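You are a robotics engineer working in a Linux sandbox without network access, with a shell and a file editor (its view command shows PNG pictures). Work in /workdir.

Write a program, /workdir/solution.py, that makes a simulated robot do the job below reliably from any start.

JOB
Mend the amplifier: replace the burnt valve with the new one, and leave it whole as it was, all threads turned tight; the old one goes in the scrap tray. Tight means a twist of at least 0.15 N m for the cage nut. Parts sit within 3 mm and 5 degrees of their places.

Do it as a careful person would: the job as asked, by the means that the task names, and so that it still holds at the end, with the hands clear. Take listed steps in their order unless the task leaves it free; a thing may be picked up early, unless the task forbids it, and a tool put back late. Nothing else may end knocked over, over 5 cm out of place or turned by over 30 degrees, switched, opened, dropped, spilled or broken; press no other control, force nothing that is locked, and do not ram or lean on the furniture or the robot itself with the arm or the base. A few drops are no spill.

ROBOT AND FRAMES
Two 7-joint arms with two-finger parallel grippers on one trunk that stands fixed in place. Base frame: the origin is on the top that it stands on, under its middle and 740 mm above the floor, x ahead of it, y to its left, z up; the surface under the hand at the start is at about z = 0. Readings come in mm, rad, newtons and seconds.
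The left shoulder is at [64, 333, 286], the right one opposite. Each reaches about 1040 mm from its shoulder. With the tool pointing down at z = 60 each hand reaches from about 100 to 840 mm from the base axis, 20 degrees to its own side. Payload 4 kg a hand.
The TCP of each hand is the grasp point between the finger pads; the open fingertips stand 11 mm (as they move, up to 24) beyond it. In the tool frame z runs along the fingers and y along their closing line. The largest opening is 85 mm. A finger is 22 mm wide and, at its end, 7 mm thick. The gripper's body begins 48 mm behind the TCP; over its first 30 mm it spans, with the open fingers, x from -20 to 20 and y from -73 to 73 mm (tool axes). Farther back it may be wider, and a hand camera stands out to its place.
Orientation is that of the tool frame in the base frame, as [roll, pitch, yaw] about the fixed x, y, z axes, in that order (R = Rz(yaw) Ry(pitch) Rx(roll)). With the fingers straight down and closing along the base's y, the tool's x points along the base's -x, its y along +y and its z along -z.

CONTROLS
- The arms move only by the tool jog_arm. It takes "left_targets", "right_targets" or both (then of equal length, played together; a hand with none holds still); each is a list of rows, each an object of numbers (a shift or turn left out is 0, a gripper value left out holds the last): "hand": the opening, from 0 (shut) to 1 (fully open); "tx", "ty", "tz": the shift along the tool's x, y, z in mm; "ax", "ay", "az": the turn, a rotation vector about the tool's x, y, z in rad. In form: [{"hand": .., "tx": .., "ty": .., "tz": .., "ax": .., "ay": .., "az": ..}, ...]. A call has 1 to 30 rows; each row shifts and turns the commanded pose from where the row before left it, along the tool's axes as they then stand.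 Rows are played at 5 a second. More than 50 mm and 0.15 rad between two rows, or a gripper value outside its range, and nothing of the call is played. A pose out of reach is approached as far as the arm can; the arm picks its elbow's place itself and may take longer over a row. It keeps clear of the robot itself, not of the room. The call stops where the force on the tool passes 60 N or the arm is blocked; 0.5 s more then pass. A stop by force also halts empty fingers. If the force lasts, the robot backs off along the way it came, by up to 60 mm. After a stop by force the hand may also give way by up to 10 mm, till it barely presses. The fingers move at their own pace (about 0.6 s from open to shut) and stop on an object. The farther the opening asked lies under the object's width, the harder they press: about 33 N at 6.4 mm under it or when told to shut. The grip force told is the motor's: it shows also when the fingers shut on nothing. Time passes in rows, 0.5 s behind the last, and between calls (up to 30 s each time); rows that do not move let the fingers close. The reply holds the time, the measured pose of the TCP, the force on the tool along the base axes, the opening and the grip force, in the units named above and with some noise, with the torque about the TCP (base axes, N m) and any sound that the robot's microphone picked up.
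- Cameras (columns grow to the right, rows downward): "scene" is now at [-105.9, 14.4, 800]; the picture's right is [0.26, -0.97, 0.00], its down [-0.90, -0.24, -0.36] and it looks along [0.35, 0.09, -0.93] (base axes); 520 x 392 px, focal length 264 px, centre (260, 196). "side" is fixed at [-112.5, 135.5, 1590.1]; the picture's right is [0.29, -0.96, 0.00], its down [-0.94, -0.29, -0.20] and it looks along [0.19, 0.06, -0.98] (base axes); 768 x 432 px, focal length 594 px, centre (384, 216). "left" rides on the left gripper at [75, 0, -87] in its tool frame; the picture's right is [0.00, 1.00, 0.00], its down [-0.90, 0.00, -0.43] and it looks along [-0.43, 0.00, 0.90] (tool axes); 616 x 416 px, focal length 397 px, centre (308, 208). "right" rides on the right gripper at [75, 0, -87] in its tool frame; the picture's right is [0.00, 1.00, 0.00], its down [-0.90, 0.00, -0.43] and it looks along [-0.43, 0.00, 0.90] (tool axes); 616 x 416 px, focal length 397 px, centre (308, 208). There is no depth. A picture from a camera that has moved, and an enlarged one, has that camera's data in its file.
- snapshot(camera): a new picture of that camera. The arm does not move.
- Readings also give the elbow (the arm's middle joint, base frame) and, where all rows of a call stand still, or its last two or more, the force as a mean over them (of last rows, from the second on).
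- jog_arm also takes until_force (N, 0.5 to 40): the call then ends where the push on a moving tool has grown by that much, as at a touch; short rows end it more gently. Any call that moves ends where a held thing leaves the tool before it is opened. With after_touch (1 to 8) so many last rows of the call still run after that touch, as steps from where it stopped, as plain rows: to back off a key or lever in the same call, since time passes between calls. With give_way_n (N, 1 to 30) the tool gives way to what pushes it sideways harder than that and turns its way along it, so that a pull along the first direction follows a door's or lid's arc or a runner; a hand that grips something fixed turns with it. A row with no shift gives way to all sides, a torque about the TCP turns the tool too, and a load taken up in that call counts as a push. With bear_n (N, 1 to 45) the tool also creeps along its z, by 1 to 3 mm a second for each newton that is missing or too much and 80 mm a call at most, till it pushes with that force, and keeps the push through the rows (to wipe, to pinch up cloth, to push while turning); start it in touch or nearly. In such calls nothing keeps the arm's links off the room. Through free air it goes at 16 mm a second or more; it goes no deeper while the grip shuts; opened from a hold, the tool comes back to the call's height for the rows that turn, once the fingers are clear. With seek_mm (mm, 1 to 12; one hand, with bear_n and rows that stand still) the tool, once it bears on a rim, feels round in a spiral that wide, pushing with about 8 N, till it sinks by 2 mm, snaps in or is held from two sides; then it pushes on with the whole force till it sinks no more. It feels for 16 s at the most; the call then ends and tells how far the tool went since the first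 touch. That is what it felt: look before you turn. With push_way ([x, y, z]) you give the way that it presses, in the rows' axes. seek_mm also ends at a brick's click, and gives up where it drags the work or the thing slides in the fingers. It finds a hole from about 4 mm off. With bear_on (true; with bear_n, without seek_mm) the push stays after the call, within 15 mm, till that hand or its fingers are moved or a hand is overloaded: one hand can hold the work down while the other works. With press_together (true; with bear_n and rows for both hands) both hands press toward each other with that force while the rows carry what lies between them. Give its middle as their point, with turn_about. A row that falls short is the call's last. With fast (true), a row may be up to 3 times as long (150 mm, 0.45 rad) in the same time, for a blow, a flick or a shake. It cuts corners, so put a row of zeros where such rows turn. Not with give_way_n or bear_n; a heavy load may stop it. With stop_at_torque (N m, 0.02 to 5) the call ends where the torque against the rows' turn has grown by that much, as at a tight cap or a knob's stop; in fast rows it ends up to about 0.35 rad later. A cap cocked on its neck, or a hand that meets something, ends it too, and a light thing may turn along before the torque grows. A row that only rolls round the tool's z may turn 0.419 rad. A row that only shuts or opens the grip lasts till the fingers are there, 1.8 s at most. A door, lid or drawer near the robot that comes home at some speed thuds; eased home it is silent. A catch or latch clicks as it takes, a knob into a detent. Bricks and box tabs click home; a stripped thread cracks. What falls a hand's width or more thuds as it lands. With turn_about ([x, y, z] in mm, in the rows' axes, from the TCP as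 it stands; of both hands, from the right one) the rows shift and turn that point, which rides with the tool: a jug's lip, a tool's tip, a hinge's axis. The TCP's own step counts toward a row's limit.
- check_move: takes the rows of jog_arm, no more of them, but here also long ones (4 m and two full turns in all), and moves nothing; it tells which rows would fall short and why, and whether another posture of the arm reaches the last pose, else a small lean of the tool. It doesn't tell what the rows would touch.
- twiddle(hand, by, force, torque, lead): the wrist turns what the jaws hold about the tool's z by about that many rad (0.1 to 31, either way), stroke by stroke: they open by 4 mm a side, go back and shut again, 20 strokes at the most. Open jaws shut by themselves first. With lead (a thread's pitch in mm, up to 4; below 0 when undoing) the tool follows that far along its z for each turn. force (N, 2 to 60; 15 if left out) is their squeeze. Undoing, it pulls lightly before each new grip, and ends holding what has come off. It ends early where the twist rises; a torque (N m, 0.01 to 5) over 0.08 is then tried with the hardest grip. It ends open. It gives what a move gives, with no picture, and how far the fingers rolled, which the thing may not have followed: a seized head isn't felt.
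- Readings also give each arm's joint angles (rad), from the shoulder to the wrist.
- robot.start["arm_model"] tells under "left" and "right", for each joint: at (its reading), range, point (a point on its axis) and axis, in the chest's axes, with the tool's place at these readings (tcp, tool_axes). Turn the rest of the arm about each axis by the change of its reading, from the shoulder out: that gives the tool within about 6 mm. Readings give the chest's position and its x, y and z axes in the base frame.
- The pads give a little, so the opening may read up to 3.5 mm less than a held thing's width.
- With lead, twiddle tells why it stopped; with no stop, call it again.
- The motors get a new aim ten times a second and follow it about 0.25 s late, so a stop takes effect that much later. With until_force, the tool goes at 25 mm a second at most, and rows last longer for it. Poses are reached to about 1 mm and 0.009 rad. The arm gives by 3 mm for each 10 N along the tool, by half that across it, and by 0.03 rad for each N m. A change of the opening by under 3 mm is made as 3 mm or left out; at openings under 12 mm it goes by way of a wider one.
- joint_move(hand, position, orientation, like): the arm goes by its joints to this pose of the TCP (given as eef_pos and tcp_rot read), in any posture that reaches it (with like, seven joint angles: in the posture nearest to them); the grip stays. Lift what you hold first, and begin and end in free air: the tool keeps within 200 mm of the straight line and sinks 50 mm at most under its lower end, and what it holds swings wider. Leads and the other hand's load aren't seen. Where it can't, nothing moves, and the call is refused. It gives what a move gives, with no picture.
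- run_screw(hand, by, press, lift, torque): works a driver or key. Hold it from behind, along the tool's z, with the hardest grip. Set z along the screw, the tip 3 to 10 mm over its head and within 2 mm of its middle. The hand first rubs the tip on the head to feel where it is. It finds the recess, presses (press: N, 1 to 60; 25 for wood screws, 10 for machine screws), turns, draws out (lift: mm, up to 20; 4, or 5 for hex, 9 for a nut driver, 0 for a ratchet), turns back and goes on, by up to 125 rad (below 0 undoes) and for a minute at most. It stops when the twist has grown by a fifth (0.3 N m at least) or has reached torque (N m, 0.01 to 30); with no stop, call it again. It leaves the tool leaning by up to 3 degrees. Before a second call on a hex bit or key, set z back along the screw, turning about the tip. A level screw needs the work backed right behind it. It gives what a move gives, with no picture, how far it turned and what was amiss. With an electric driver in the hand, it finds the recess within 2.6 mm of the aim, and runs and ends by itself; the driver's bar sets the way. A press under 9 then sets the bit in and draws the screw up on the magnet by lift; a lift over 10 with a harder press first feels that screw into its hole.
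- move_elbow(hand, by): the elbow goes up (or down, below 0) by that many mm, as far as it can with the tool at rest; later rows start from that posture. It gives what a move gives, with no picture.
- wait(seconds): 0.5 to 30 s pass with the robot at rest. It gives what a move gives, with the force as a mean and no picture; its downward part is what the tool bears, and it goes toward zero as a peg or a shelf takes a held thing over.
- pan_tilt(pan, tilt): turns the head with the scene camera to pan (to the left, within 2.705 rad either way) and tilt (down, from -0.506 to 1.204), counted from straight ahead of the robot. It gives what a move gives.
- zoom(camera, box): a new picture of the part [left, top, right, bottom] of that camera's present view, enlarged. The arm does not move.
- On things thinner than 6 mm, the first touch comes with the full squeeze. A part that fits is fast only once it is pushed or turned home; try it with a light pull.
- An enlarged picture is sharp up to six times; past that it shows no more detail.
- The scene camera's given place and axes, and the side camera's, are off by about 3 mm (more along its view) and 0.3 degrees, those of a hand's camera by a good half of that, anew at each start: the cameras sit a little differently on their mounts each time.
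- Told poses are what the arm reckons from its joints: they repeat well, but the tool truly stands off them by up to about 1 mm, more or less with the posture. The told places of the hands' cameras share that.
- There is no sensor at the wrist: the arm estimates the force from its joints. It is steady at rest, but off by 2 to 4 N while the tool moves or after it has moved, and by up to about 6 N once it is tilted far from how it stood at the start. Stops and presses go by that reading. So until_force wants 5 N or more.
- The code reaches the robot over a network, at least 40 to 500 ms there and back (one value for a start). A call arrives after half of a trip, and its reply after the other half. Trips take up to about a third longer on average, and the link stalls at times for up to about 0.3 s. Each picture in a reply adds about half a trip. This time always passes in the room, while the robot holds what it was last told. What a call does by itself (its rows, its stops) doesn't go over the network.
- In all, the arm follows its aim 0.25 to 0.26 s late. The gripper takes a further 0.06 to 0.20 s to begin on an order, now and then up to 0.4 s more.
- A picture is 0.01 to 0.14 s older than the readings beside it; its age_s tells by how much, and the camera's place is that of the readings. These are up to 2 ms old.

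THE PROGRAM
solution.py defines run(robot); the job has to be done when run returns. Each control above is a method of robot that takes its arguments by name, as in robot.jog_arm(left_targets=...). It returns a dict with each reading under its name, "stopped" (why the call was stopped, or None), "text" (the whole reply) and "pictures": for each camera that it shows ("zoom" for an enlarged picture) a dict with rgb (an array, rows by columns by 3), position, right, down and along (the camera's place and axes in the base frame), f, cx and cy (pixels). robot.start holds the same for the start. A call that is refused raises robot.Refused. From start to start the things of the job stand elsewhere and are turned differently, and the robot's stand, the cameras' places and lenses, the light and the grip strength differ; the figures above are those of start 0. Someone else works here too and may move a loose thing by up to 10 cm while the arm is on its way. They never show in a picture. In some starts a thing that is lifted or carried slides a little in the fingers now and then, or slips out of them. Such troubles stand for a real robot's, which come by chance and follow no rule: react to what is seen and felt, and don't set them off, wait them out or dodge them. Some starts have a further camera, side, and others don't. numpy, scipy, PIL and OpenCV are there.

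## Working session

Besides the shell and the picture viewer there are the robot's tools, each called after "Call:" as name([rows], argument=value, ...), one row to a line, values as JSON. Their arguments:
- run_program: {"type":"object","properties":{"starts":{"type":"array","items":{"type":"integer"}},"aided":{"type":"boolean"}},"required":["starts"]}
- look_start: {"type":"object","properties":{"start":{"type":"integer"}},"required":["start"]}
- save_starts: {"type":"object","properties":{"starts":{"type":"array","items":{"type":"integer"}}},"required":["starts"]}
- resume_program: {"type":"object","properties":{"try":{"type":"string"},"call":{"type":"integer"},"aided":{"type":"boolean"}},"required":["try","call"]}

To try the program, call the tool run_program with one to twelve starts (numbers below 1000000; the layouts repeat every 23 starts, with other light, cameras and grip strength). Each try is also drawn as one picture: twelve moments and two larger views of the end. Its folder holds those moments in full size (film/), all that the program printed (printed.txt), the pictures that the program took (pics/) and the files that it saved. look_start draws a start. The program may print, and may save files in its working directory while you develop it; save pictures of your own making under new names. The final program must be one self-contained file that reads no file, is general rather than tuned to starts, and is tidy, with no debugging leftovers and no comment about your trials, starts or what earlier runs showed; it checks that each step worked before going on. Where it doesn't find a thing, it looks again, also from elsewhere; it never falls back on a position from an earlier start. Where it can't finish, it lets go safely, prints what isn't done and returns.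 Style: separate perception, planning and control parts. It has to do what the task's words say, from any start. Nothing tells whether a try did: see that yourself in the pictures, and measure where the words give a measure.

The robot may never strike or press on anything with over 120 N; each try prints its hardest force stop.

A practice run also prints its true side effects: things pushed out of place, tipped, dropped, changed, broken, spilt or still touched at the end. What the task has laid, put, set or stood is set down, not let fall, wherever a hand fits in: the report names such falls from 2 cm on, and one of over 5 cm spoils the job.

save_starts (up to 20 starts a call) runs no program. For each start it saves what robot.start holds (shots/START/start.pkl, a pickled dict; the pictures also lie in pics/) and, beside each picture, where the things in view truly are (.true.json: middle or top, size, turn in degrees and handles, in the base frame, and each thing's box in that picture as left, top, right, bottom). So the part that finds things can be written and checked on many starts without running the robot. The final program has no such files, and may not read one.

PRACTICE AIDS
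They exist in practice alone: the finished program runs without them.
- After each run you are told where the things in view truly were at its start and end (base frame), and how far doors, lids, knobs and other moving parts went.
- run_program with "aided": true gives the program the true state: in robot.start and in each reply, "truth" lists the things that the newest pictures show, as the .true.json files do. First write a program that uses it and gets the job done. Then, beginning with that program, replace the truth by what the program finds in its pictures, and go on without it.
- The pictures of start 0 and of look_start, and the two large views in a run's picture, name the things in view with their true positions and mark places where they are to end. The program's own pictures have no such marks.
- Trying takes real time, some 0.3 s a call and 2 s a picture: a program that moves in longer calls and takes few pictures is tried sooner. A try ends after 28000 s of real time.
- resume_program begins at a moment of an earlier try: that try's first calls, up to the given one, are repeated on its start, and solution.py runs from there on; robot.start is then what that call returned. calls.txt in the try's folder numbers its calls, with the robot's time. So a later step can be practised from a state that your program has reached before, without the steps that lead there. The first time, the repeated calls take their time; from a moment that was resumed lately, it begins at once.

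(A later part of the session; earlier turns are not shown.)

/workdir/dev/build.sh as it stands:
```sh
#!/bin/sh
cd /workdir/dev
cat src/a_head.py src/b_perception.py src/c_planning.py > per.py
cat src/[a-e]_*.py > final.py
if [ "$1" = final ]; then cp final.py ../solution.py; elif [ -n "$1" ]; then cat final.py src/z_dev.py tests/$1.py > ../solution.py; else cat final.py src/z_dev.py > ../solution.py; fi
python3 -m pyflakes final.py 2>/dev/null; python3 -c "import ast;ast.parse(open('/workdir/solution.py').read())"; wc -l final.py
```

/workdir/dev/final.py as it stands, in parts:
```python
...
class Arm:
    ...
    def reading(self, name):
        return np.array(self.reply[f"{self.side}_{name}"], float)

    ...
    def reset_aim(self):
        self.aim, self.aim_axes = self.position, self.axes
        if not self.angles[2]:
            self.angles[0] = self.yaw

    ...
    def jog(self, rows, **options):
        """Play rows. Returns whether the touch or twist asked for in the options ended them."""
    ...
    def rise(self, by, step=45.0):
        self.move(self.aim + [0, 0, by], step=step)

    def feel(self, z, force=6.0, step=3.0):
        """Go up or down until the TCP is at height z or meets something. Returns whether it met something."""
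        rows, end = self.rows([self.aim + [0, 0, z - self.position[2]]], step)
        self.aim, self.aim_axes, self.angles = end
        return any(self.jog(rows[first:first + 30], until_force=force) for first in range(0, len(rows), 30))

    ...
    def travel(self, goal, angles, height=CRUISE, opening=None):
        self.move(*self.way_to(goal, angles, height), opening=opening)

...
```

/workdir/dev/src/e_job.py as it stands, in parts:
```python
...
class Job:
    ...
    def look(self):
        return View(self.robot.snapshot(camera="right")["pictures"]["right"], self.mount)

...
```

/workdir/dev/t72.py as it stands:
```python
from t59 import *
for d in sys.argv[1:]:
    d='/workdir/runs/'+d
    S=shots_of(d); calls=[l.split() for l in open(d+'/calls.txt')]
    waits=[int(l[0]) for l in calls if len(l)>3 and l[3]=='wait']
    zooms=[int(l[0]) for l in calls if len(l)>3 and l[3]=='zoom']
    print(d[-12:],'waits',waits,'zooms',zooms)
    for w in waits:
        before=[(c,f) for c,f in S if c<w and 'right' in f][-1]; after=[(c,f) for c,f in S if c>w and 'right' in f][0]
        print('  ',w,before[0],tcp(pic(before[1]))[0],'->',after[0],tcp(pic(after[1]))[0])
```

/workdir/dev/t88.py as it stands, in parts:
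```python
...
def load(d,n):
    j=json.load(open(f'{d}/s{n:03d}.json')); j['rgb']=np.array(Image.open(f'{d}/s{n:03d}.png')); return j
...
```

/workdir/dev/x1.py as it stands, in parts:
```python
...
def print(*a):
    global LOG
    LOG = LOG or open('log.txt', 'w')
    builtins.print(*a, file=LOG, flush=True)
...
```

```bash
cd /workdir; for s in 0 2 3 5 7 9 11 13 16 19 21 289; do echo "$s: $(grep -c 'RAISE check_hold' runs/071_start$s/log.txt) regrasps; drops: $(grep 'CALL note_drop' runs/071_start$s/log.txt | cut -c17-60 | tr '\n' '|')"; done; awk '/CALL put_back \(<cage \[/{f=1} f' runs/071_start11/log.txt | cut -c1-210 | sed -e 's/ q=\[[^]]*\]//' | grep -v check_move | head -110
```

```text
0: 1 regrasps; drops: <valve [174.  -77.8  10.   90.1] lean=0>)|
2: 1 regrasps; drops: <valve [313.6 -66.6  10.   65.4] lean=0>)|
3: 1 regrasps; drops: <valve [316.6 -95.3  10.  120.4] lean=0>)|
5: 1 regrasps; drops: <valve [258.9 -56.1  10.  111.1] lean=0>)|
7: 1 regrasps; drops: <valve [ 207.6 -221.6   10.    75.5] lean=0>|
9: 1 regrasps; drops: <valve [338.  -61.4  10.   90. ] lean=0>)|
11: 0 regrasps; drops: <valve [265.5 -84.3  10.   70.6] lean=0>)|<cage [485.4 -29.2  -0.   90. ] lean=0>)|
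13: 1 regrasps; drops: <valve [ 210.7 -122.1   10.   119.7] lean=0>|
16: 1 regrasps; drops: <valve [132.1  52.4  57.   97.5] lean=0>)|<valve [338.   -5.3  10.   80.5] lean=0>)|<cage nut [ 382.  -200.     0.   120.8] lean|
19: 1 regrasps; drops: <valve [ 245.1 -142.6   10.    73.9] lean=0>|
21: 2 regrasps; drops: <valve [160.2  80.1  57.  107.5] lean=0>)|<valve [ 179.  -136.6   10.    99.9] lean=0>|
289: 1 regrasps; drops: <valve [ 211.5 -122.    10.   120.3] lean=0>|<cage nut [ 469.8 -244.4    0.     1.3] lean|
CALL put_back (<cage [485.1 -28.4  -0.   89.9] lean=0>)
CALL put_in (<cage [485.1 -28.4  -0.   89.9] lean=0>)
CALL pick_up (<cage [485.1 -28.4  -0.   89.9] lean=0>)
CALL find (<cage [485.1 -28.4  -0.   89.9] lean=0>)
  #367 [684.1] jog_arm 12 p=[485.2 -28.  241.4] F=[1.2 1.5 0.2] Mz=0.03 w=85.3 g=0.1  
  #368 snapshot {'camera': 'right'} pic 64
FIT locate pic64 cage_shape (12, 6.00) d=[-0.2 -0.4 -0.  -0. ] -> [485.  -28.8  -0.   89.9] s=0.95 truth-fit=[ 0.  -1.2  0. ] tilt 0
CALL reach_for (<cage [485.  -28.8  -0.   89.9] lean=0>, ())
  #370 [686.7] jog_arm 6 p=[484.9 -29.4 184.5] F=[ 0.9  2.6 -0.1] Mz=0.0 w=39.6 g=0.0  
RET reach_for Grasp[89.9  0.   8.8 40.  92.   0.   0.  12. ] 
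  #371 snapshot {'camera': 'right'} pic 65
FIT locate pic65 cage_shape (12, 6.00) d=[-0.1  0.1 -0.   0. ] -> [484.9 -28.7  -0.   89.9] s=0.78 truth-fit=[ 0.1 -1.3  0. ] tilt 0
  #372 [688.2] jog_arm 3 p=[485.2 -28.3 180.4] F=[ 1.   2.4 -0.4] Mz=0.09 w=39.6 g=0.1  
  #373 [690.2] jog_arm 7['until_force'] p=[484.8 -28.3 149.2] F=[0.1 1.2 0.8] Mz=0.11 w=39.6 g=0.0  
  #374 snapshot {'camera': 'right'} pic 66
FIT locate pic66 cage_shape (3, 3.00) d=[ 0.2 -0.3 -0.  -0.1] -> [485.1 -29.   -0.   89.9] s=0.82 truth-fit=[-0.1 -1.   0. ] tilt 0
CALL take_hold (<cage [485.1 -29.   -0.   89.9] lean=0>, 8.80)
  #375 [691.6] jog_arm 1 p=[485.2 -28.3 149.5] F=[-1.5  1.4  0.1] Mz=0.08 w=8.6 g=35.6  
RET take_hold True held=[485.1 -29.   -0.   89.9] lever=[-0.6 -0.1 10. ]
  #376 snapshot {'camera': 'right'} pic 67
FIT locate pic67 cage_shape (3, 3.00) d=[ 0.3 -0.2 -0.   0.1] -> [485.4 -29.2  -0.   90. ] s=0.75 truth-fit=[-0.4 -0.8  0. ] tilt 0
  #377 [693.7] jog_arm 6 p=[484.7 -28.  179.7] F=[ 0.8  1.9 -6.1] Mz=0.02 w=8.6 g=35.5  
RET pick_up  held=[484.9 -28.9  30.2  90. ] lever=[-0.8  0.1 10. ]
CALL enter (<cage [485.4 -29.2  -0.   90. ] lean=0>)
  #378 [695.5] jog_arm 21 p=[383.5  21.5 238.5] F=[-1.1  2.  -0.8] Mz=0.01 w=0.0 g=29.0 stopped in row 6 (right hand): the held thing left the tool; the commanded pose is 
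  #379 [696.6] wait 0['seconds'] p=[383.6  21.5 238.4] F=[-1.   1.9 -0.7] Mz=0.0 w=0.0 g=28.4  
RAISE enter Dropped 
CALL note_drop (<cage [485.4 -29.2  -0.   90. ] lean=0>)
  #380 [697.8] jog_arm 1 p=[383.6  21.5 238.4] F=[-0.8  2.2 -0.7] Mz=0.01 w=40.0 g=0.0  
CALL pick_up (<cage [383.8  20.7   0.   89.3] lean=None>)
CALL find (<cage [383.8  20.7   0.   89.3] lean=None>)
  #382 [699.6] jog_arm 6 p=[383.4  45.6 289.9] F=[ 0.   1.5 -0.6] Mz=0.01 w=85.3 g=0.1  
CALL sightings (<cage [383.8  20.7   0.   89.3] lean=None>)
  #383 snapshot {'camera': 'right'} pic 68
REC pic68 cage -> [285.   21.8 -94.6 -96.9] s=0.89 m=78 lean=(-6.521095532081327, 90.13962751693559) truth-fit=[66.  -8.8 94.6] tilt 90
RET sightings (([285.   21.8 -94.6 -96.9] s=0.89, (-6.52, 90.14))) 
CALL identify (<cage [285.   21.8 -94.6 -96.9] lean=(-6.521095532081327, 90.13962751693559)>)
  #385 [709.9] jog_arm 5 p=[364.5  12.2 275.3] F=[ 0.2  2.2 -0.6] Mz=-0.01 w=85.3 g=0.1  
  #386 snapshot {'camera': 'right'} pic 69
REC pic69 cage -> [284.7  21.1 -94.7 -96.9] s=0.84 m=62 lean=(-6.0948370945983426, 90.15854098546416) truth-fit=[66.3 -8.1 94.7] tilt 90
RET identify True 
CALL reach_for (<cage [284.7  21.1 -94.7 -96.9] lean=(-6.0948370945983426, 90.15854098546416)>, ())
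  #388 [716.6] jog_arm 17 p=[285.7  21.  250.2] F=[ 1.   1.  -0.7] Mz=0.08 w=85.3 g=0.0  
  #389 [723.8] jog_arm 17['until_force'] p=[285.5  21.   84.1] F=[ 1.5  1.1 -0.4] Mz=0.17 w=85.3 g=0.1  
RET reach_for Grasp[173.1  12.   70.   85.   -2.8   0.    0.  -50.3] 
  #390 [725.0] jog_arm 3 p=[285.7  20.6  79.5] F=[ 0.4  1.3 -0.4] Mz=0.14 w=85.3 g=0.1  
  #391 [726.8] jog_arm 7['until_force'] p=[286.   21.8  63.4] F=[1.7 1.1 2.1] Mz=0.17 w=85.3 g=0.2 stopped in row 7 (right hand): the force on the tool changed by as much 
  #392 [728.0] jog_arm 5['until_force'] p=[286.2  21.7  63.3] F=[0.4 0.8 1. ] Mz=0.13 w=85.3 g=0.1 stopped in row 3 (right hand): the force on the tool changed by as much 
  #393 [729.6] jog_arm 5 p=[285.4  21.1 123. ] F=[ 0.3  1.8 -0.8] Mz=0.11 w=85.3 g=0.1  
CALL find (<cage [284.7  21.1 -94.7 -96.9] lean=(-6.0948370945983426, 90.15854098546416)>)
  #395 [734.4] jog_arm 21 p=[285.1  45.8 359.7] F=[ 0.1  1.8 -0.5] Mz=-0.05 w=85.3 g=0.0  
CALL sightings (<cage [284.7  21.1 -94.7 -96.9] lean=(-6.0948370945983426, 90.15854098546416)>)
  #396 snapshot {'camera': 'right'} pic 70
REC pic70 cage -> [284.8  22.1 -94.6 -97. ] s=0.96 m=115 lean=(-6.666074284647284, 89.99452707709) truth-fit=[66.2 -9.1 94.6] tilt 90
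RET sightings (([284.8  22.1 -94.6 -97. ] s=0.96, (-6.67, 89.99))) 
CALL identify (<cage [284.8  22.1 -94.6 -97. ] lean=(-6.666074284647284, 89.99452707709)>)
  #398 [743.8] jog_arm 7 p=[364.   12.2 275. ] F=[ 0.3  2.4 -0.4] Mz=-0.04 w=85.3 g=0.0  
  #399 snapshot {'camera': 'right'} pic 71
REC pic71 cage -> [284.7  21.4 -94.7 -96.9] s=0.87 m=66 lean=(-6.217660100300344, 90.07424229106736) truth-fit=[66.3 -8.4 94.7] tilt 90
RET identify True 
CALL reach_for (<cage [284.7  21.4 -94.7 -96.9] lean=(-6.217660100300344, 90.07424229106736)>, (Grasp[173.1  12.   70.   85.   -2.8   0.    0.  -50.3]))
  #401 [750.0] jog_arm 17 p=[286.2  21.3 251. ] F=[ 1.2  1.4 -1.1] Mz=0.21 w=85.3 g=0.1  
  #402 [751.1] jog_arm 3 p=[285.1  21.4 249.7] F=[ 1.4  1.8 -0.5] Mz=0.12 w=85.3 g=0.1  
  #403 [752.3] jog_arm 3 p=[286.1  21.2 249.7] F=[ 1.7  1.7 -0.7] Mz=0.15 w=85.3 g=0.1  
  #404 [759.5] jog_arm 17['until_force'] p=[285.9  21.6  84.3] F=[0.8 1.2 1.3] Mz=0.08 w=85.3 g=0.1  
RET reach_for Grasp[ -6.9 -12.   70.   85.   -2.7   0.    0.  -50.2] 
  #405 [760.6] jog_arm 3 p=[285.3  21.3  79.3] F=[-0.3  1.2 -1.3] Mz=0.1 w=85.3 g=0.0  
  #406 [762.4] jog_arm 7['until_force'] p=[286.   22.6  63.2] F=[-1.4  2.2  0.7] Mz=0.2 w=85.7 g=0.4 stopped in row 6 (right hand): the force on the tool changed by as muc
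  #407 [763.7] jog_arm 5['until_force'] p=[286.1  22.2  63.3] F=[ 0.1  1.2 -0.3] Mz=0.21 w=85.3 g=0.0 stopped in row 3 (right hand): the force on the tool changed by as mu
  #408 [765.2] jog_arm 5 p=[285.5  21.5 122.5] F=[ 1.   1.2 -1.5] Mz=0.11 w=85.3 g=0.0  
CALL find (<cage [284.7  21.4 -94.7 -96.9] lean=(-6.217660100300344, 90.07424229106736)>)
  #410 [770.5] jog_arm 23 p=[284.8  46.2 360.4] F=[ 0.5  1.  -0.1] Mz=0.12 w=85.3 g=0.1  
CALL sightings (<cage [284.7  21.4 -94.7 -96.9] lean=(-6.217660100300344, 90.07424229106736)>)
  #411 snapshot {'camera': 'right'} pic 72
REC pic72 cage -> [285.   22.3 -94.6 -96.9] s=0.95 m=114 lean=(-6.587433586432602, 90.01194789744922) truth-fit=[66.  -9.3 94.6] tilt 90
RET sightings (([285.   22.3 -94.6 -96.9] s=0.95, (-6.59, 90.01))) 
CALL identify (<cage [285.   22.3 -94.6 -96.9] lean=(-6.587433586432602, 90.01194789744922)>)
  #413 [779.8] jog_arm 7 p=[364.6  12.2 274.7] F=[ 0.6  2.6 -1.1] Mz=0.05 w=85.3 g=0.0  
  #414 snapshot {'camera': 'right'} pic 73
REC pic73 cage -> [284.8  21.7 -94.7 -96.9] s=0.88 m=68 lean=(-6.325896681027439, 90.1785269900028) truth-fit=[66.2 -8.7 94.7] tilt 90
RET identify True 
CALL reach_for (<cage [284.8  21.7 -94.7 -96.9] lean=(-6.325896681027439, 90.1785269900028)>, (Grasp[173.1  12.   70.   85.   -2.8   0.    0.  -50.3], Grasp[ -6.9 -1
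  #416 [785.9] jog_arm 17 p=[285.7  22.2 250.8] F=[ 0.7  1.  -0.9] Mz=0.12 w=85.3 g=0.1  
  #417 [787.0] jog_arm 3 p=[285.8  22.3 249.6] F=[ 0.9  0.7 -1. ] Mz=0.16 w=85.3 g=0.0  
  #418 [788.2] jog_arm 3 p=[285.6  21.3 249.7] F=[ 0.9  1.  -0.7] Mz=0.19 w=85.3 g=0.0  
  #419 [795.4] jog_arm 17['until_force'] p=[285.2  21.   84.8] F=[ 1.   1.8 -0.9] Mz=0.12 w=85.3 g=0.0  
RET reach_for Grasp[173.1  12.   70.   85.   -2.7   0.    0.  -64.6] 
  #420 [796.6] jog_arm 3 p=[286.6  22.2  79.1] F=[-0.2  2.9 -0.8] Mz=0.2 w=85.3 g=0.1  
  #421 [797.7] jog_arm 3 p=[285.4  21.2  79. ] F=[ 0.4  1.6 -0.5] Mz=0.14 w=85.3 g=0.1  
  #422 [798.9] jog_arm 3 p=[285.6  22.2  78.8] F=[ 0.4  0.7 -0.2] Mz=0.07 w=85.3 g=0.1  
  #423 [800.6] jog_arm 6['until_force'] p=[286.5  22.2  63. ] F=[0.  0.8 0.9] Mz=0.16 w=85.7 g=0.1 stopped in row 6 (right hand): the force on the tool changed by as much 
  #424 [801.9] jog_arm 5['until_force'] p=[286.3  22.   62.8] F=[ 0.   1.6 -0.7] Mz=0.06 w=85.3 g=0.2 stopped in row 3 (right hand): the force on the tool changed by as mu
  #425 [803.4] jog_arm 5 p=[285.7  21.8 122.2] F=[ 0.6  1.5 -1.1] Mz=0.19 w=85.3 g=0.1  
CALL find (<cage [284.8  21.7 -94.7 -96.9] lean=(-6.325896681027439, 90.1785269900028)>)
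  #427 [808.2] jog_arm 21 p=[284.9  46.  360.3] F=[ 1.6  1.6 -2.2] Mz=0.04 w=85.3 g=0.1  
CALL sightings (<cage [284.8  21.7 -94.7 -96.9] lean=(-6.325896681027439, 90.1785269900028)>)
  #428 snapshot {'camera': 'right'} pic 74
REC pic74 cage -> [285.   22.4 -94.5 -96.9] s=0.95 m=114 lean=(-6.548186275838889, 90.02132991464082) truth-fit=[66.  -9.4 94.5] tilt 90
RET sightings (([285.   22.4 -94.5 -96.9] s=0.95, (-6.55, 90.02))) 
CALL identify (<cage [285.   22.4 -94.5 -96.9] lean=(-6.548186275838889, 90.02132991464082)>)
  #430 [817.8] jog_arm 7 p=[363.8  12.9 275.5] F=[ 0.2  1.1 -1.6] Mz=-0.01 w=85.3 g=0.0  
  #431 snapshot {'camera': 'right'} pic 75
REC pic75 cage -> [284.9  21.7 -94.9 -96.9] s=0.90 m=72 lean=(-6.423747139454457, 90.44576566881166) truth-fit=[66.1 -8.7 94.9] tilt 90
RET identify True 
CALL reach_for (<cage [284.9  21.7 -94.9 -96.9] lean=(-6.423747139454457, 90.44576566881166)>, (Grasp[173.1  12.   70.   85.   -2.8   0.    0.  -50.3], Grasp[ -6.9 -
  #433 [823.6] jog_arm 17 p=[286.   22.1 250. ] F=[ 0.9  1.8 -1. ] Mz=0.11 w=85.3 g=0.0  
  #434 [824.8] jog_arm 3 p=[286.   22.1 249.9] F=[ 0.9  1.8 -1.1] Mz=0.11 w=85.3 g=0.2  
  #435 [825.9] jog_arm 3 p=[286.   21.1 250.1] F=[ 0.7  2.6 -1.2] Mz=0.14 w=85.3 g=0.0  
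  #436 [833.1] jog_arm 17['until_force'] p=[285.8  21.7  83.6] F=[ 1.8  1.2 -0.6] Mz=0.06 w=85.3 g=0.0  
RET reach_for Grasp[ -6.9 -12.   70.   85.   -2.5   0.    0.  -63.9] 
```

View /workdir/runs/071_start11/film.png

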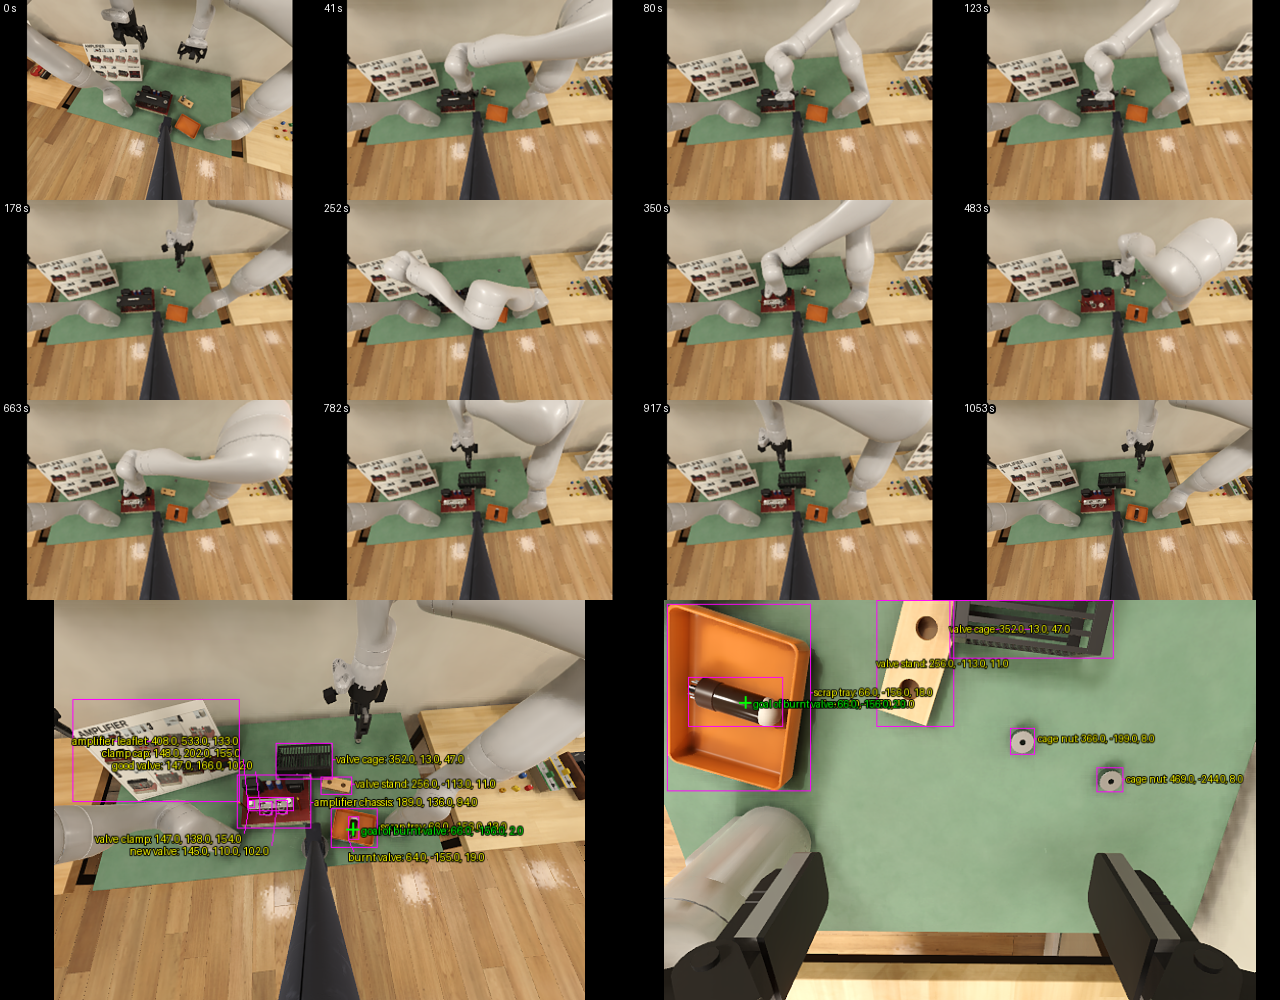

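```bash
cd /workdir/dev; ls ../runs | awk -F_ '{print $1}' | uniq -c | tail -32 | awk '{printf "%s:%s ", $2, $1}'; echo; for d in ../runs/0[4-7]*; do if [ ! -f $d/log.txt ] && grep -q " wait" $d/calls.txt; then python3 t72.py $(basename $d); fi; done 2>&1 | cut -c1-150 | grep -v "waits" | head -80
```

```text
040:1 041:1 042:3 043:10 044:1 045:10 046:12 047:12 048:12 049:4 050:12 051:12 052:12 053:8 054:10 055:8 056:12 057:1 058:8 059:8 060:8 061:12 062:12 063:8 064:9 065:8 066:12 067:8 068:4 069:12 070:4 071:12 
   378 375 [ 376.  -197.1   28.5] -> 381 [ 340.5 -145.   118.3]
   125 111 [167.1 114.9 247.8] -> 128 [429.2  20.6 291.5]
   128 114 [135.2 115.  247.6] -> 130 [134.8 114.7 265.8]
   103 68 [139.4 202.4 244.2] -> 109 [188.7 139.2 292.8]
   130 128 [160.8 165.1 203.7] -> 132 [138.7 201.7 261.6]
   454 451 [ 364.6 -200.2   28.3] -> 457 [283.8 -56.4 117.7]
   60 25 [187.1  62.6 243.8] -> 66 [ 466.3 -238.3  118.5]
   395 392 [486.6 -29.8 151. ] -> 398 [373.6  44.1 291.6]
   455 452 [ 469.2 -244.3   28.1] -> 458 [ 344.  -133.6  118.2]
   125 115 [154.   68.7 246.8] -> 127 [155.5  68.9 354.7]
   139 129 [155.4  70.4 245.8] -> 142 [430.4  12.8 290.9]
   106 71 [160.6 173.5 243.7] -> 108 [161.5 173.  261.3]
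   353 351 [486.1 -31.2 151. ] -> 356 [486.6  -6.5 291.4]
   268 266 [ 400.9 -304.8   31.2] -> 271 [ 400.8 -279.4  291.3]
   127 114 [139.9  75.8 246.7] -> 130 [464.8  -5.7 291.7]
   258 255 [ 400.3 -331.5   30.5] -> 261 [ 354.6 -213.1  291.8]
   369 367 [485.7 -30.3 151. ] -> 372 [486.8  -4.9 291.1]
   413 411 [ 475.5 -316.    28.2] -> 416 [ 475.4 -316.   118.2]
   59 25 [148.3  20.1 243.4] -> 65 [ 468.7 -243.1  117.8]
   189 179 [151.2 114.8 245. ] -> 192 [485.1  -4.4 290.6]
   208 206 [449.1 -12.4 150.7] -> 211 [449.4  11.6 291.2]
   61 28 [146.4  27.9 245.3] -> 67 [239.5 -49.8 159.2]
   63 28 [136.6 -22.2 244.2] -> 69 [ 469.6 -244.9  118.8]
   135 99 [143.  169.6 243.7] -> 141 [ 299.7 -127.6  118.7]
   516 513 [ 470.7 -245.9   28.8] -> 519 [213.3 -74.7 158.9]
   121 110 [137.7 121.3 247.6] -> 123 [138.4 120.3 358. ]
   145 135 [179.5  91.5 314.5] -> 148 [485.5  -4.8 291.1]
   61 25 [162.2 -18.8 244. ] -> 67 [242.2 -78.  117.9]
   395 392 [485.3 -29.6 151.7] -> 398 [370.6  34.1 291.4]
   59 25 [155.5  19.4 244.9] -> 65 [ 458.6 -235.1  118.8]
   464 461 [ 469.6 -245.2   28.8] -> 467 [ 367.7 -160.6  118.1]
   351 349 [487.  -30.2 151.5] -> 354 [487.7  -5.3 290.9]
   269 266 [ 400.3 -329.5   31.4] -> 272 [ 344.  -200.7  291. ]
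   124 112 [155.5  68.2 246.2] -> 126 [155.3  67.6 266.3]
   376 373 [ 365.  -199.1   28.2] -> 379 [ 344.6 -160.5  118. ]
Traceback (most recent call last):
  File "/workdir/dev/t72.py", line 9, in <module>
    before=[(c,f) for c,f in S if c<w and 'right' in f][-1]; after=[(c,f) for c,f in S if c>w and 'right' in f][0]
                                                                   ~~~~~~~~~~~~~~~~~~~~~~~~~~~~~~~~~~~~~~~~~~~~^^^
IndexError: list index out of range
```

```bash
cd /workdir; awk '/CALL lay_in_tray/{f=1} f' runs/071_start7/log.txt | cut -c1-190 | sed -e 's/ q=\[[^]]*\]//' | grep -v check_move | head -32; for d in runs/0[4-7]*; do [ -f $d/log.txt ] && ! grep -q "TEST drop" $d/log.txt && grep -B3 "CALL note_drop (<cage \[" $d/log.txt | grep "left the tool" | cut -c1-70 | sed "s#^#$d#"; done
```

```text
CALL lay_in_tray (<valve [137.   46.8  57.   88. ] lean=0>)
CALL go_over_tray ()
  #202 [564.5] jog_arm 13 p=[ 106.3 -165.2  289.2] F=[ 0.4 -0.2  0.3] Mz=0.07 w=29.2 g=34.6  
  #203 [568.1] jog_arm 13 p=[ 106.5 -164.9  238.6] F=[-2.1 -2.6  1.6] Mz=0.14 w=29.2 g=34.8  
  #204 snapshot {'camera': 'right'} pic 31
FIT locate pic31 tray_shape (20, 8) d=[-8.9  3.6  0.  -1.4] -> [  29.5 -179.6    0.    86.5] s=0.81 truth-fit=[ 0.5 -0.4 -0. ] tilt 0
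RET go_over_tray [[  98.4 -167.4  240.   190.    25.     0. ]
 [  73.8 -171.8  200.   190.    55.    15. ]
 [  47.2 -176.4   95.   190.    55.    15. ]
 [  47.2 -176.4 held=[  99.3 -167.2  166.9  195.1] lever=[-0.3 -0.4 18.3]
  #206 [573.1] jog_arm 12 p=[  47.1 -176.5   94.5] F=[-2.3 -1.1  1.5] Mz=0.21 w=29.2 g=34.7  
  #207 [578.6] jog_arm 25['until_force'] p=[  47.  -175.8   35.8] F=[-1.7 -2.9  1.9] Mz=-0.03 w=29.2 g=34.5 stopped in row 22 (right hand): the force o
  #208 snapshot {'camera': 'right'} pic 32
FIT locate pic32 tray_shape (10, 4) d=[-8.1  5.6 -0.   1.5] -> [  21.4 -173.9   -0.    88. ] s=0.63 truth-fit=[-0.4 -2.1  0. ] tilt 0
  #209 [581.2] jog_arm 1 p=[  47.7 -175.3   36.7] F=[-2.7 -2.7  2.5] Mz=-0.01 w=46.0 g=0.1  
  #210 [583.4] jog_arm 6 p=[  71.9 -172.2   93.3] F=[-0.2 -3.  -1.5] Mz=-0.08 w=46.0 g=0.1  
  #211 [586.6] jog_arm 11 p=[  99.4 -167.6  240. ] F=[-2.1 -3.5  0.3] Mz=-0.05 w=46.0 g=0.0  
  #212 snapshot {'camera': 'right'} pic 33
  #213 [591.0] jog_arm 12 p=[  99.8 -167.6  290.5] F=[-0.8 -2.7  0. ] Mz=-0.01 w=46.0 g=0.1  
RET lay_in_tray True 
CALL gather ()
CALL put_in (<valve [ 207.5 -220.    10.    75.5] lean=0>)
CALL pick_up (<valve [ 207.5 -220.    10.    75.5] lean=0>)
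CALL find (<valve [ 207.5 -220.    10.    75.5] lean=0>)
  #215 [595.1] jog_arm 12 p=[ 206.8 -219.8  172.6] F=[-1.  -1.   1.6] Mz=0.07 w=85.2 g=0.0  
  #216 snapshot {'camera': 'right'} pic 34
FIT locate pic34 valve_shape (12, 0) d=[ 0.1 -0.   0.  -0. ] -> [ 207.6 -220.1   10.    75.5] s=0.92 truth-fit=[ 0.4  0.1 -0. ] tilt 0
CALL reach_for (<valve [ 207.6 -220.1   10.    75.5] lean=0>, ())
  #218 [599.9] jog_arm 7 p=[ 207.6 -219.4  117.8] F=[-0.8 -1.9  0.9] Mz=0.17 w=46.0 g=0.0  
RET reach_for Grasp[ 90.  -12.   29.   46.   36.2 -12.    0.    5.8] 
  #219 snapshot {'camera': 'right'} pic 35
FIT locate pic35 valve_shape (12, 0) d=[ 0.1 -1.1  0.  -0. ] -> [ 207.7 -221.1   10.    75.5] s=0.85 truth-fit=[ 0.3  1.1 -0. ] tilt 0
runs/046_start2  #351 [673.9] jog_arm 19 p=[342.2  60.7 287.4] F=[ 0.4 -1.7 -0.7] Mz=
runs/046_start3  #358 [770.8] jog_arm 5 p=[494.5 -24.6 180.2] F=[ 0.  -2.1  0.2] Mz=-
runs/046_start36  #362 [657.0] jog_arm 19 p=[415.6  -2.9 232.7] F=[-1.6  2.4 -0.6] Mz=
runs/047_start70  #120 [347.4] jog_arm 21 p=[436.8   3.2 246.2] F=[ 0.7  1.9 -1.4] Mz=
runs/067_start7  #130 [414.9] jog_arm 27 p=[  6.6 196.2 302.9] F=[-2.7 -2.1 -1.2] Mz=
runs/070_start5  #350 [714.1] jog_arm 5 p=[485.2 -29.1 180.7] F=[-1.3  0.3  0.6] Mz=0
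runs/071_start11  #378 [695.5] jog_arm 21 p=[383.5  21.5 238.5] F=[-1.1  2.  -0.8] Mz=
```

View /workdir/runs/071_start11/s069.png

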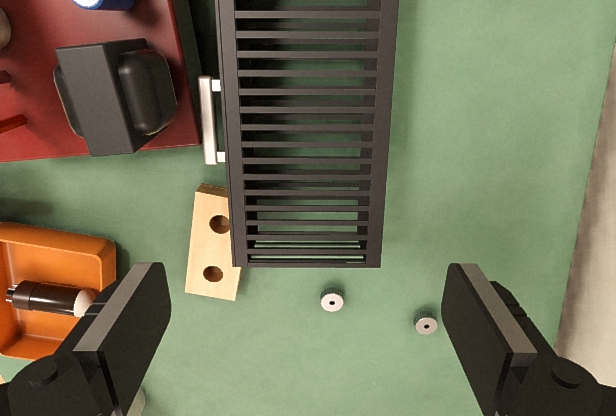

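```bash
cd /workdir; sed -n '376,390p' runs/071_start11/calls.txt | cut -c1-120; cat dev/tests/cagedrop.py | tail -12 | cut -c1-260; python3 -c "
import json;j=json.load(open('runs/071_start11/s069.json'));print(j['mount'],j['amp'],j['tcp']);print([ (t['name'],t.get('centre'),t.get('tilt')) for t in j['truth']])"
```

```text
376 691.7 s snapshot
377 693.7 s jog_arm
378 695.5 s jog_arm
379 696.6 s wait
380 697.8 s jog_arm
381 697.9 s check_move
382 699.6 s jog_arm
383 699.7 s snapshot
384 708.3 s check_move
385 709.9 s jog_arm
386 710.0 s snapshot
387 712.6 s check_move
388 716.6 s jog_arm
389 723.8 s jog_arm
390 725.0 s jog_arm
    except Unfinished as e:
        print('FAILED before the test', e); return
    for k in range(1, 5):
        try:
            try: job.pick_up(job.cage); _let_fall(job, rng, k % 2)
            except Dropped: job.note_drop(job.cage); print('own slip', end=' ')
            job.deliver(job.cage, job.set_down)
        except Unfinished as e:
            print('FAILED', k, e, [(t['centre'], t['tilt']) for t in _state['truth'] if t['name'] == 'valve cage' and 'centre' in t]); log('TEST failed'); break
        print('ok', k); log('TEST ok')
    job.withdraw()
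_run = _test
[0.5721418448204211, 0.6328556320514032, 1.1455394788023026, 0.0004990478932632824, 0.001559387990131252, 0.0008743503774540041] [146.17692854801362, 138.52410992977565, 0.0, 88.27222547176153] [364.5, 12.2, 275.3]
[('amplifier chassis', [189.0, 136.0, 94.0], 0), ('valve cage', [351.0, 13.0, 47.0], 90), ('new valve', [145.0, 110.0, 102.0], 0), ('cage nut', [366.0, -199.0, 8.0], 0), ('cage nut', [469.0, -244.0, 8.0], 0), ('burnt valve', [64.0, -155.0, 19.0], 92), ('scrap tray', None, None), ('valve stand', [256.0, -113.0, 11.0], 0), ('amplifier leaflet', [408.0, 533.0, 133.0], 0), ('scrap tray', [66.0, -156.0, 18.0], 0)]
```

```bash
cd /workdir/dev; cat > tests/drag.py <<'EOF'


def _test(robot):
    job = Job(robot); arm = job.arm
    arm.angles[0] = 83; arm.reset_aim()
    def where(tag):
        r = robot.snapshot(camera='scene')
        print(tag, arm.position, arm.reading('ft_force'), [(t['name'], t['centre'], t['tilt'], t.get('turn')) for t in r.get('truth', []) if t['name'] in ('valve cage', 'valve stand') and 'centre' in t])
    where('start')
    for yaw, force, dx in ((83, 12, 30), (83, 25, 30), (173, 12, 30), (173, 25, -30)):
        c = [t['centre'] for t in _state['truth'] if t['name'] == 'valve cage' and 'centre' in t][0]
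        x = c[0] + 12 - dx / 3
        arm.travel([x, c[1], 130], [yaw], height=160, opening=0)
        arm.feel(80)
        where('touch')
        rows, end = arm.rows([arm.aim + [dx, 0, 0]], 5)
        arm.jog(rows + [{'tz': 0.0}] * 2, bear_n=force); arm.reset_aim()
        where(f'dragged {yaw} {force}')
        arm.rise(40, step=10); job.look()
_run = _test
EOF
./build.sh drag
```

```text
1929 final.py
```

Call:
resume_program(try="071_start11", call=386, aided=true)

```text
start 11: the program ran to its end; ended at 751 s after 29 calls; force stops 0; side effects: none; picture: runs/072_start11/film.png
truly, at the start (base frame, mm): amplifier chassis middle [189.0, 136.0, 94.0], turned -92.0 degrees; valve cage middle [146.0, 138.0, 128.0], turned -92.0 degrees; new valve middle [266.0, -85.0, 55.0], turned 161.0 degrees; cage nut middle [149.0, 234.0, 184.0], turned -92.0 degrees; cage nut middle [143.0, 42.0, 184.0], turned -92.0 degrees; scrap tray top [66.0, -156.0, 2.0], turned -108.0 degrees; valve stand middle [256.0, -113.0, 11.0], turned -109.0 degrees
truly, at the end (base frame, mm): amplifier chassis middle [189.0, 136.0, 94.0], turned -92.0 degrees; valve clamp middle [147.0, 138.0, 154.0], turned -92.0 degrees; valve cage middle [396.0, 24.0, 34.0], turned -95.0 degrees; good valve middle [147.0, 166.0, 102.0], turned -92.0 degrees; new valve middle [145.0, 110.0, 102.0], turned 152.0 degrees; clamp cap middle [148.0, 202.0, 155.0], turned -98.0 degrees; cage nut middle [366.0, -199.0, 8.0], turned 91.0 degrees; cage nut middle [469.0, -244.0, 8.0], turned 19.0 degrees; burnt valve middle [64.0, -155.0, 19.0], turned -114.0 degrees; scrap tray top [66.0, -156.0, 2.0], turned -108.0 degrees; valve stand middle [256.0, -113.0, 11.0],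 turned -109.0 degrees; amplifier leaflet middle [408.0, 533.0, 133.0], turned -76.0 degrees; scrap tray middle [66.0, -156.0, 18.0], turned -108.0 degrees
start [364.5  12.2 275.5] [ 0.4  2.4 -0.6] [('valve cage', [351.0, 13.0, 47.0], 90, None), ('valve stand', [256.0, -113.0, 11.0], 0, None)]
touch [353.6  12.1 106.7] [0.6 1.7 1.5] [('valve cage', [351.0, 13.0, 47.0], 90, None), ('valve stand', [256.0, -113.0, 11.0], 0, None)]
dragged 83 12 [383.5  12.8  92.3] [-1.1 -0.3  8.7] [('valve cage', [371.0, 16.0, 34.0], 90, None), ('valve stand', [256.0, -113.0, 11.0], 0, None)]
touch [373.2  15.1  92.3] [-0.1  1.   0.3] [('valve cage', [371.0, 16.0, 34.0], 90, None), ('valve stand', [256.0, -113.0, 11.0], 0, None)]
dragged 83 25 [400.2  20.3  92.1] [-11.5   1.   26.9] [('valve cage', [396.0, 21.0, 34.0], 90, None), ('valve stand', [256.0, -113.0, 11.0], 0, None)]
touch [397.8  20.3  92. ] [-0.3  0.6  0.2] [('valve cage', [396.0, 21.0, 34.0], 90, None), ('valve stand', [256.0, -113.0, 11.0], 0, None)]
dragged 173 12 [427.2  22.6  92.5] [-3.2  0.6 10.9] [('valve cage', [423.0, 23.0, 34.0], 90, None), ('valve stand', [256.0, -113.0, 11.0], 0, None)]
touch [445.5  22.7  92.4] [0.1 1.9 0.9] [('valve cage', [423.0, 23.0, 34.0], 90, None), ('valve stand', [256.0, -113.0, 11.0], 0, None)]
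dragged 173 25 [425.4  26.3  92.2] [ 8.2  1.7 25.3] [('valve cage', [404.0, 26.0, 34.0], 90, None), ('valve stand', [256.0, -113.0, 11.0], 0, None)]
```

```bash
cd /workdir; cat dev/tests/deckdrop.py | cut -c1-220; for d in runs/05[3-9]* runs/06[0-8]*; do grep -H "FAILED" $d/printed.txt 2>/dev/null | sed -e 's/runs.//; s/.printed.txt//' | cut -c1-260; done
```

```text
# test: the far nut is let go over the deck, once on its way out or once on its way back
_carry = Job.carry
def _test_carry(job, foot, yaw):
    t = _state.setdefault('test', dict(rng=np.random.default_rng(int(job.robot.start['pictures']['scene']['f'] * 100)), done=False))
    t.setdefault('outward', t['rng'].random() < 0.5)
    nut, arm = job.parts[1], job.arm
    home = job.home(nut)
    if t['done'] or job.held is not nut or apart(arm.position, foot) < 200 or (apart(foot, home) > 100) != t['outward']:
        return _carry(job, foot, yaw)
    t['done'] = True
    way = job.way_to_carry(foot, yaw)[:-1]
    want = t['rng'].uniform(70, 130) + (0 if t['outward'] else 70)
    k = int(np.argmin([abs(apart(w, home) - want) for w in way]))
    arm.move(*way[:k - 1 if t['outward'] else k], step=40)
    log('TEST drop at', job.held_pose(), 'outward', t['outward'])
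    arm.held_width = None
    rest = way[k - 1:k + 1] if t['outward'] else way[k:k + 2]
    rows, _ = arm.rows(rest, 40); rows[0]['hand'] = 0.45
    arm.jog(rows); arm.reset_aim()
    arm.call('wait', seconds=1.5)
    seen = job.robot.snapshot(camera='right').get('truth', []) + job.robot.pan_tilt(pan=0, tilt=1.2).get('truth', [])
    print('drop out' if t['outward'] else 'drop back', {(tuple(x['centre']), x['tilt']) for x in seen if x['name'] == 'cage nut' and 'centre' in x})
    raise Dropped
Job.carry = _test_carry
058_start1:drop [317.  87. 179.] [([245.0, 111.0, 167.0], 30)] FAILED 1 the cage lies where the hand cannot get at it [([245.0, 111.0, 167.0], 30)]
058_start2:drop [311.  83. 137.] [([231.0, 108.0, 168.0], 30)] FAILED 1 the cage lies where the hand cannot get at it [([231.0, 108.0, 168.0], 30)]
058_start4:drop [388.  25. 136.] [([403.0, 55.0, 81.0], 97)] FAILED 1 the cage could not be set down [([270.0, -393.0, 145.0], 60)]
058_start6:drop [420.   7. 136.] [([576.0, 13.0, 59.0], 137)] FAILED 1 the cage was not found [([576.0, 13.0, 59.0], 137)]
058_start7:drop [280.  32. 137.] [([187.0, 27.0, 168.0], 30)] FAILED 1 the cage lies where the hand cannot get at it [([187.0, 27.0, 168.0], 30)]
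059_start4:drop [388.  26. 135.] [([401.0, 55.0, 82.0], 96)] FAILED 1 the cage could not be set down [([267.0, -398.0, 60.0], 67)]
059_start7:drop [223.  48. 205.] [([367.0, 44.0, 36.0], 90)] FAILED 2 the cage was not found [([340.0, 13.0, 58.0], 133)]
059_start9:drop [233.  96. 203.] [([421.0, 15.0, 44.0], 102)] FAILED 4 the right arm did not get through: stopped in row 8 (right hand): the held thing left the tool; the commanded pose is now the measured one [([431.0, 22.0, 34.0], 90)]
060_start15:drop [187.  69. 205.] [([211.0, 44.0, 169.0], 30)] FAILED 2 the cage lies where the hand cannot get at it [([552.0, -26.0, 34.0], 90)]
060_start16:drop [186.  63. 205.] [([375.0, -46.0, 62.0], 94)] FAILED 4 the cage could not be picked up [([368.0, -53.0, 52.0], 117)]
060_start4:drop [315.  69. 180.] [([502.0, 56.0, 34.0], 90)] FAILED 2 the cage lies where the hand cannot get at it [([595.0, 74.0, 73.0], 0)]
063_start15:drop [160.  79. 204.] [([173.0, 72.0, 136.0], 19)] FAILED 2 the cage could not be gripped [([173.0, 72.0, 136.0], 19)]
063_start2:drop [262. 113. 205.] [([510.0, 158.0, 34.0], 90)] FAILED 1 the cage was not found [([510.0, 158.0, 34.0], 90)]
063_start20:drop [ 396. -104.  114.] [([276.0, -99.0, 46.0], 105)] FAILED 3 the cage was not found [([276.0, -99.0, 46.0], 105)]
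063_start21:drop [236.  74. 205.] [([208.0, 81.0, 186.0], 41)] FAILED 3 the cage was not found [([207.0, 80.0, 186.0], 40)]
063_start8:drop [193.  98. 206.] [([380.0, 34.0, 34.0], 90)] FAILED 2 the cage could not be gripped [([380.0, 34.0, 34.0], 90)]
063_start9:drop [258.  83. 204.] [([519.0, 125.0, 34.0], 90)] FAILED 1 the cage was not found [([519.0, 125.0, 34.0], 90)]
064_start11:FAILED before the test the cage nut was not found
064_start2:drop [335.  66. 136.] [([425.0, -9.0, 44.0], 103)] FAILED 3 the cage was not found [([425.0, -9.0, 44.0], 103)]
064_start20:drop [ 397. -104.  114.] [([294.0, -102.0, 48.0], 109)] FAILED 3 the cage could not be picked up [([322.0, -90.0, 52.0], 116)]
064_start21:drop [235.  73. 206.] [([197.0, -1.0, 152.0], 41)] FAILED 3 the cage was not found [([197.0, -1.0, 152.0], 41)]
064_start5:drop [438.   1.  99.] [([381.0, 8.0, 47.0], 79)] FAILED 1 the cage could not be picked up [([381.0, 8.0, 47.0], 79)]
```

```bash
cd /workdir; for d in runs/05[3-9]* runs/06[0-8]*; do grep -l "drop out\|drop back" $d/printed.txt 2>/dev/null; done | while read f; do echo "$f $(tr '\n' ' ' < $f | cut -c1-230)"; done | sed -e 's/runs.//; s/.printed.txt//'; for r in 063 064; do cat runs/${r}_*/printed.txt | grep -c "ok"; done
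```

```text
065_start1 drop out {((471.0, -244.0, 8.0), 0), ((212.0, 238.0, 184.0), 0)} The amplifier is mended. 
065_start10 drop out {((471.0, -244.0, 8.0), 0), ((210.0, 188.0, 184.0), 0)} The amplifier is mended. 
065_start11 drop out {((178.0, 178.0, 184.0), 0), ((469.0, -244.0, 8.0), 0)} Stopped: the cage nut does not get tight. Not done: put back a cage nut; put back a cage nut. 
065_start12 drop back {((223.0, 40.0, 63.0), 0), ((470.0, -245.0, 8.0), 0)} Stopped: the cage nut lies where the hand cannot get at it. Not done: pick up the fallen cage nut; put back a cage; put back a cage nut; put back a cage nut. 
065_start13 drop back {((471.0, -245.0, 8.0), 0), ((261.0, 14.0, 129.0), 0)} The amplifier is mended. 
065_start3 drop out {((199.0, 209.0, 184.0), 0), ((471.0, -236.0, 8.0), 0)} The amplifier is mended. 
065_start6 drop back {((470.0, -245.0, 8.0), 0), ((229.0, 74.0, 184.0), 0)} The amplifier is mended. 
065_start7 drop back {((210.0, 69.0, 63.0), 0), ((468.0, -246.0, 8.0), 0)} Stopped: the cage nut lies where the hand cannot get at it. Not done: pick up the fallen cage nut; put back a cage; put back a cage nut; put back a cage nut. 
14
22
```

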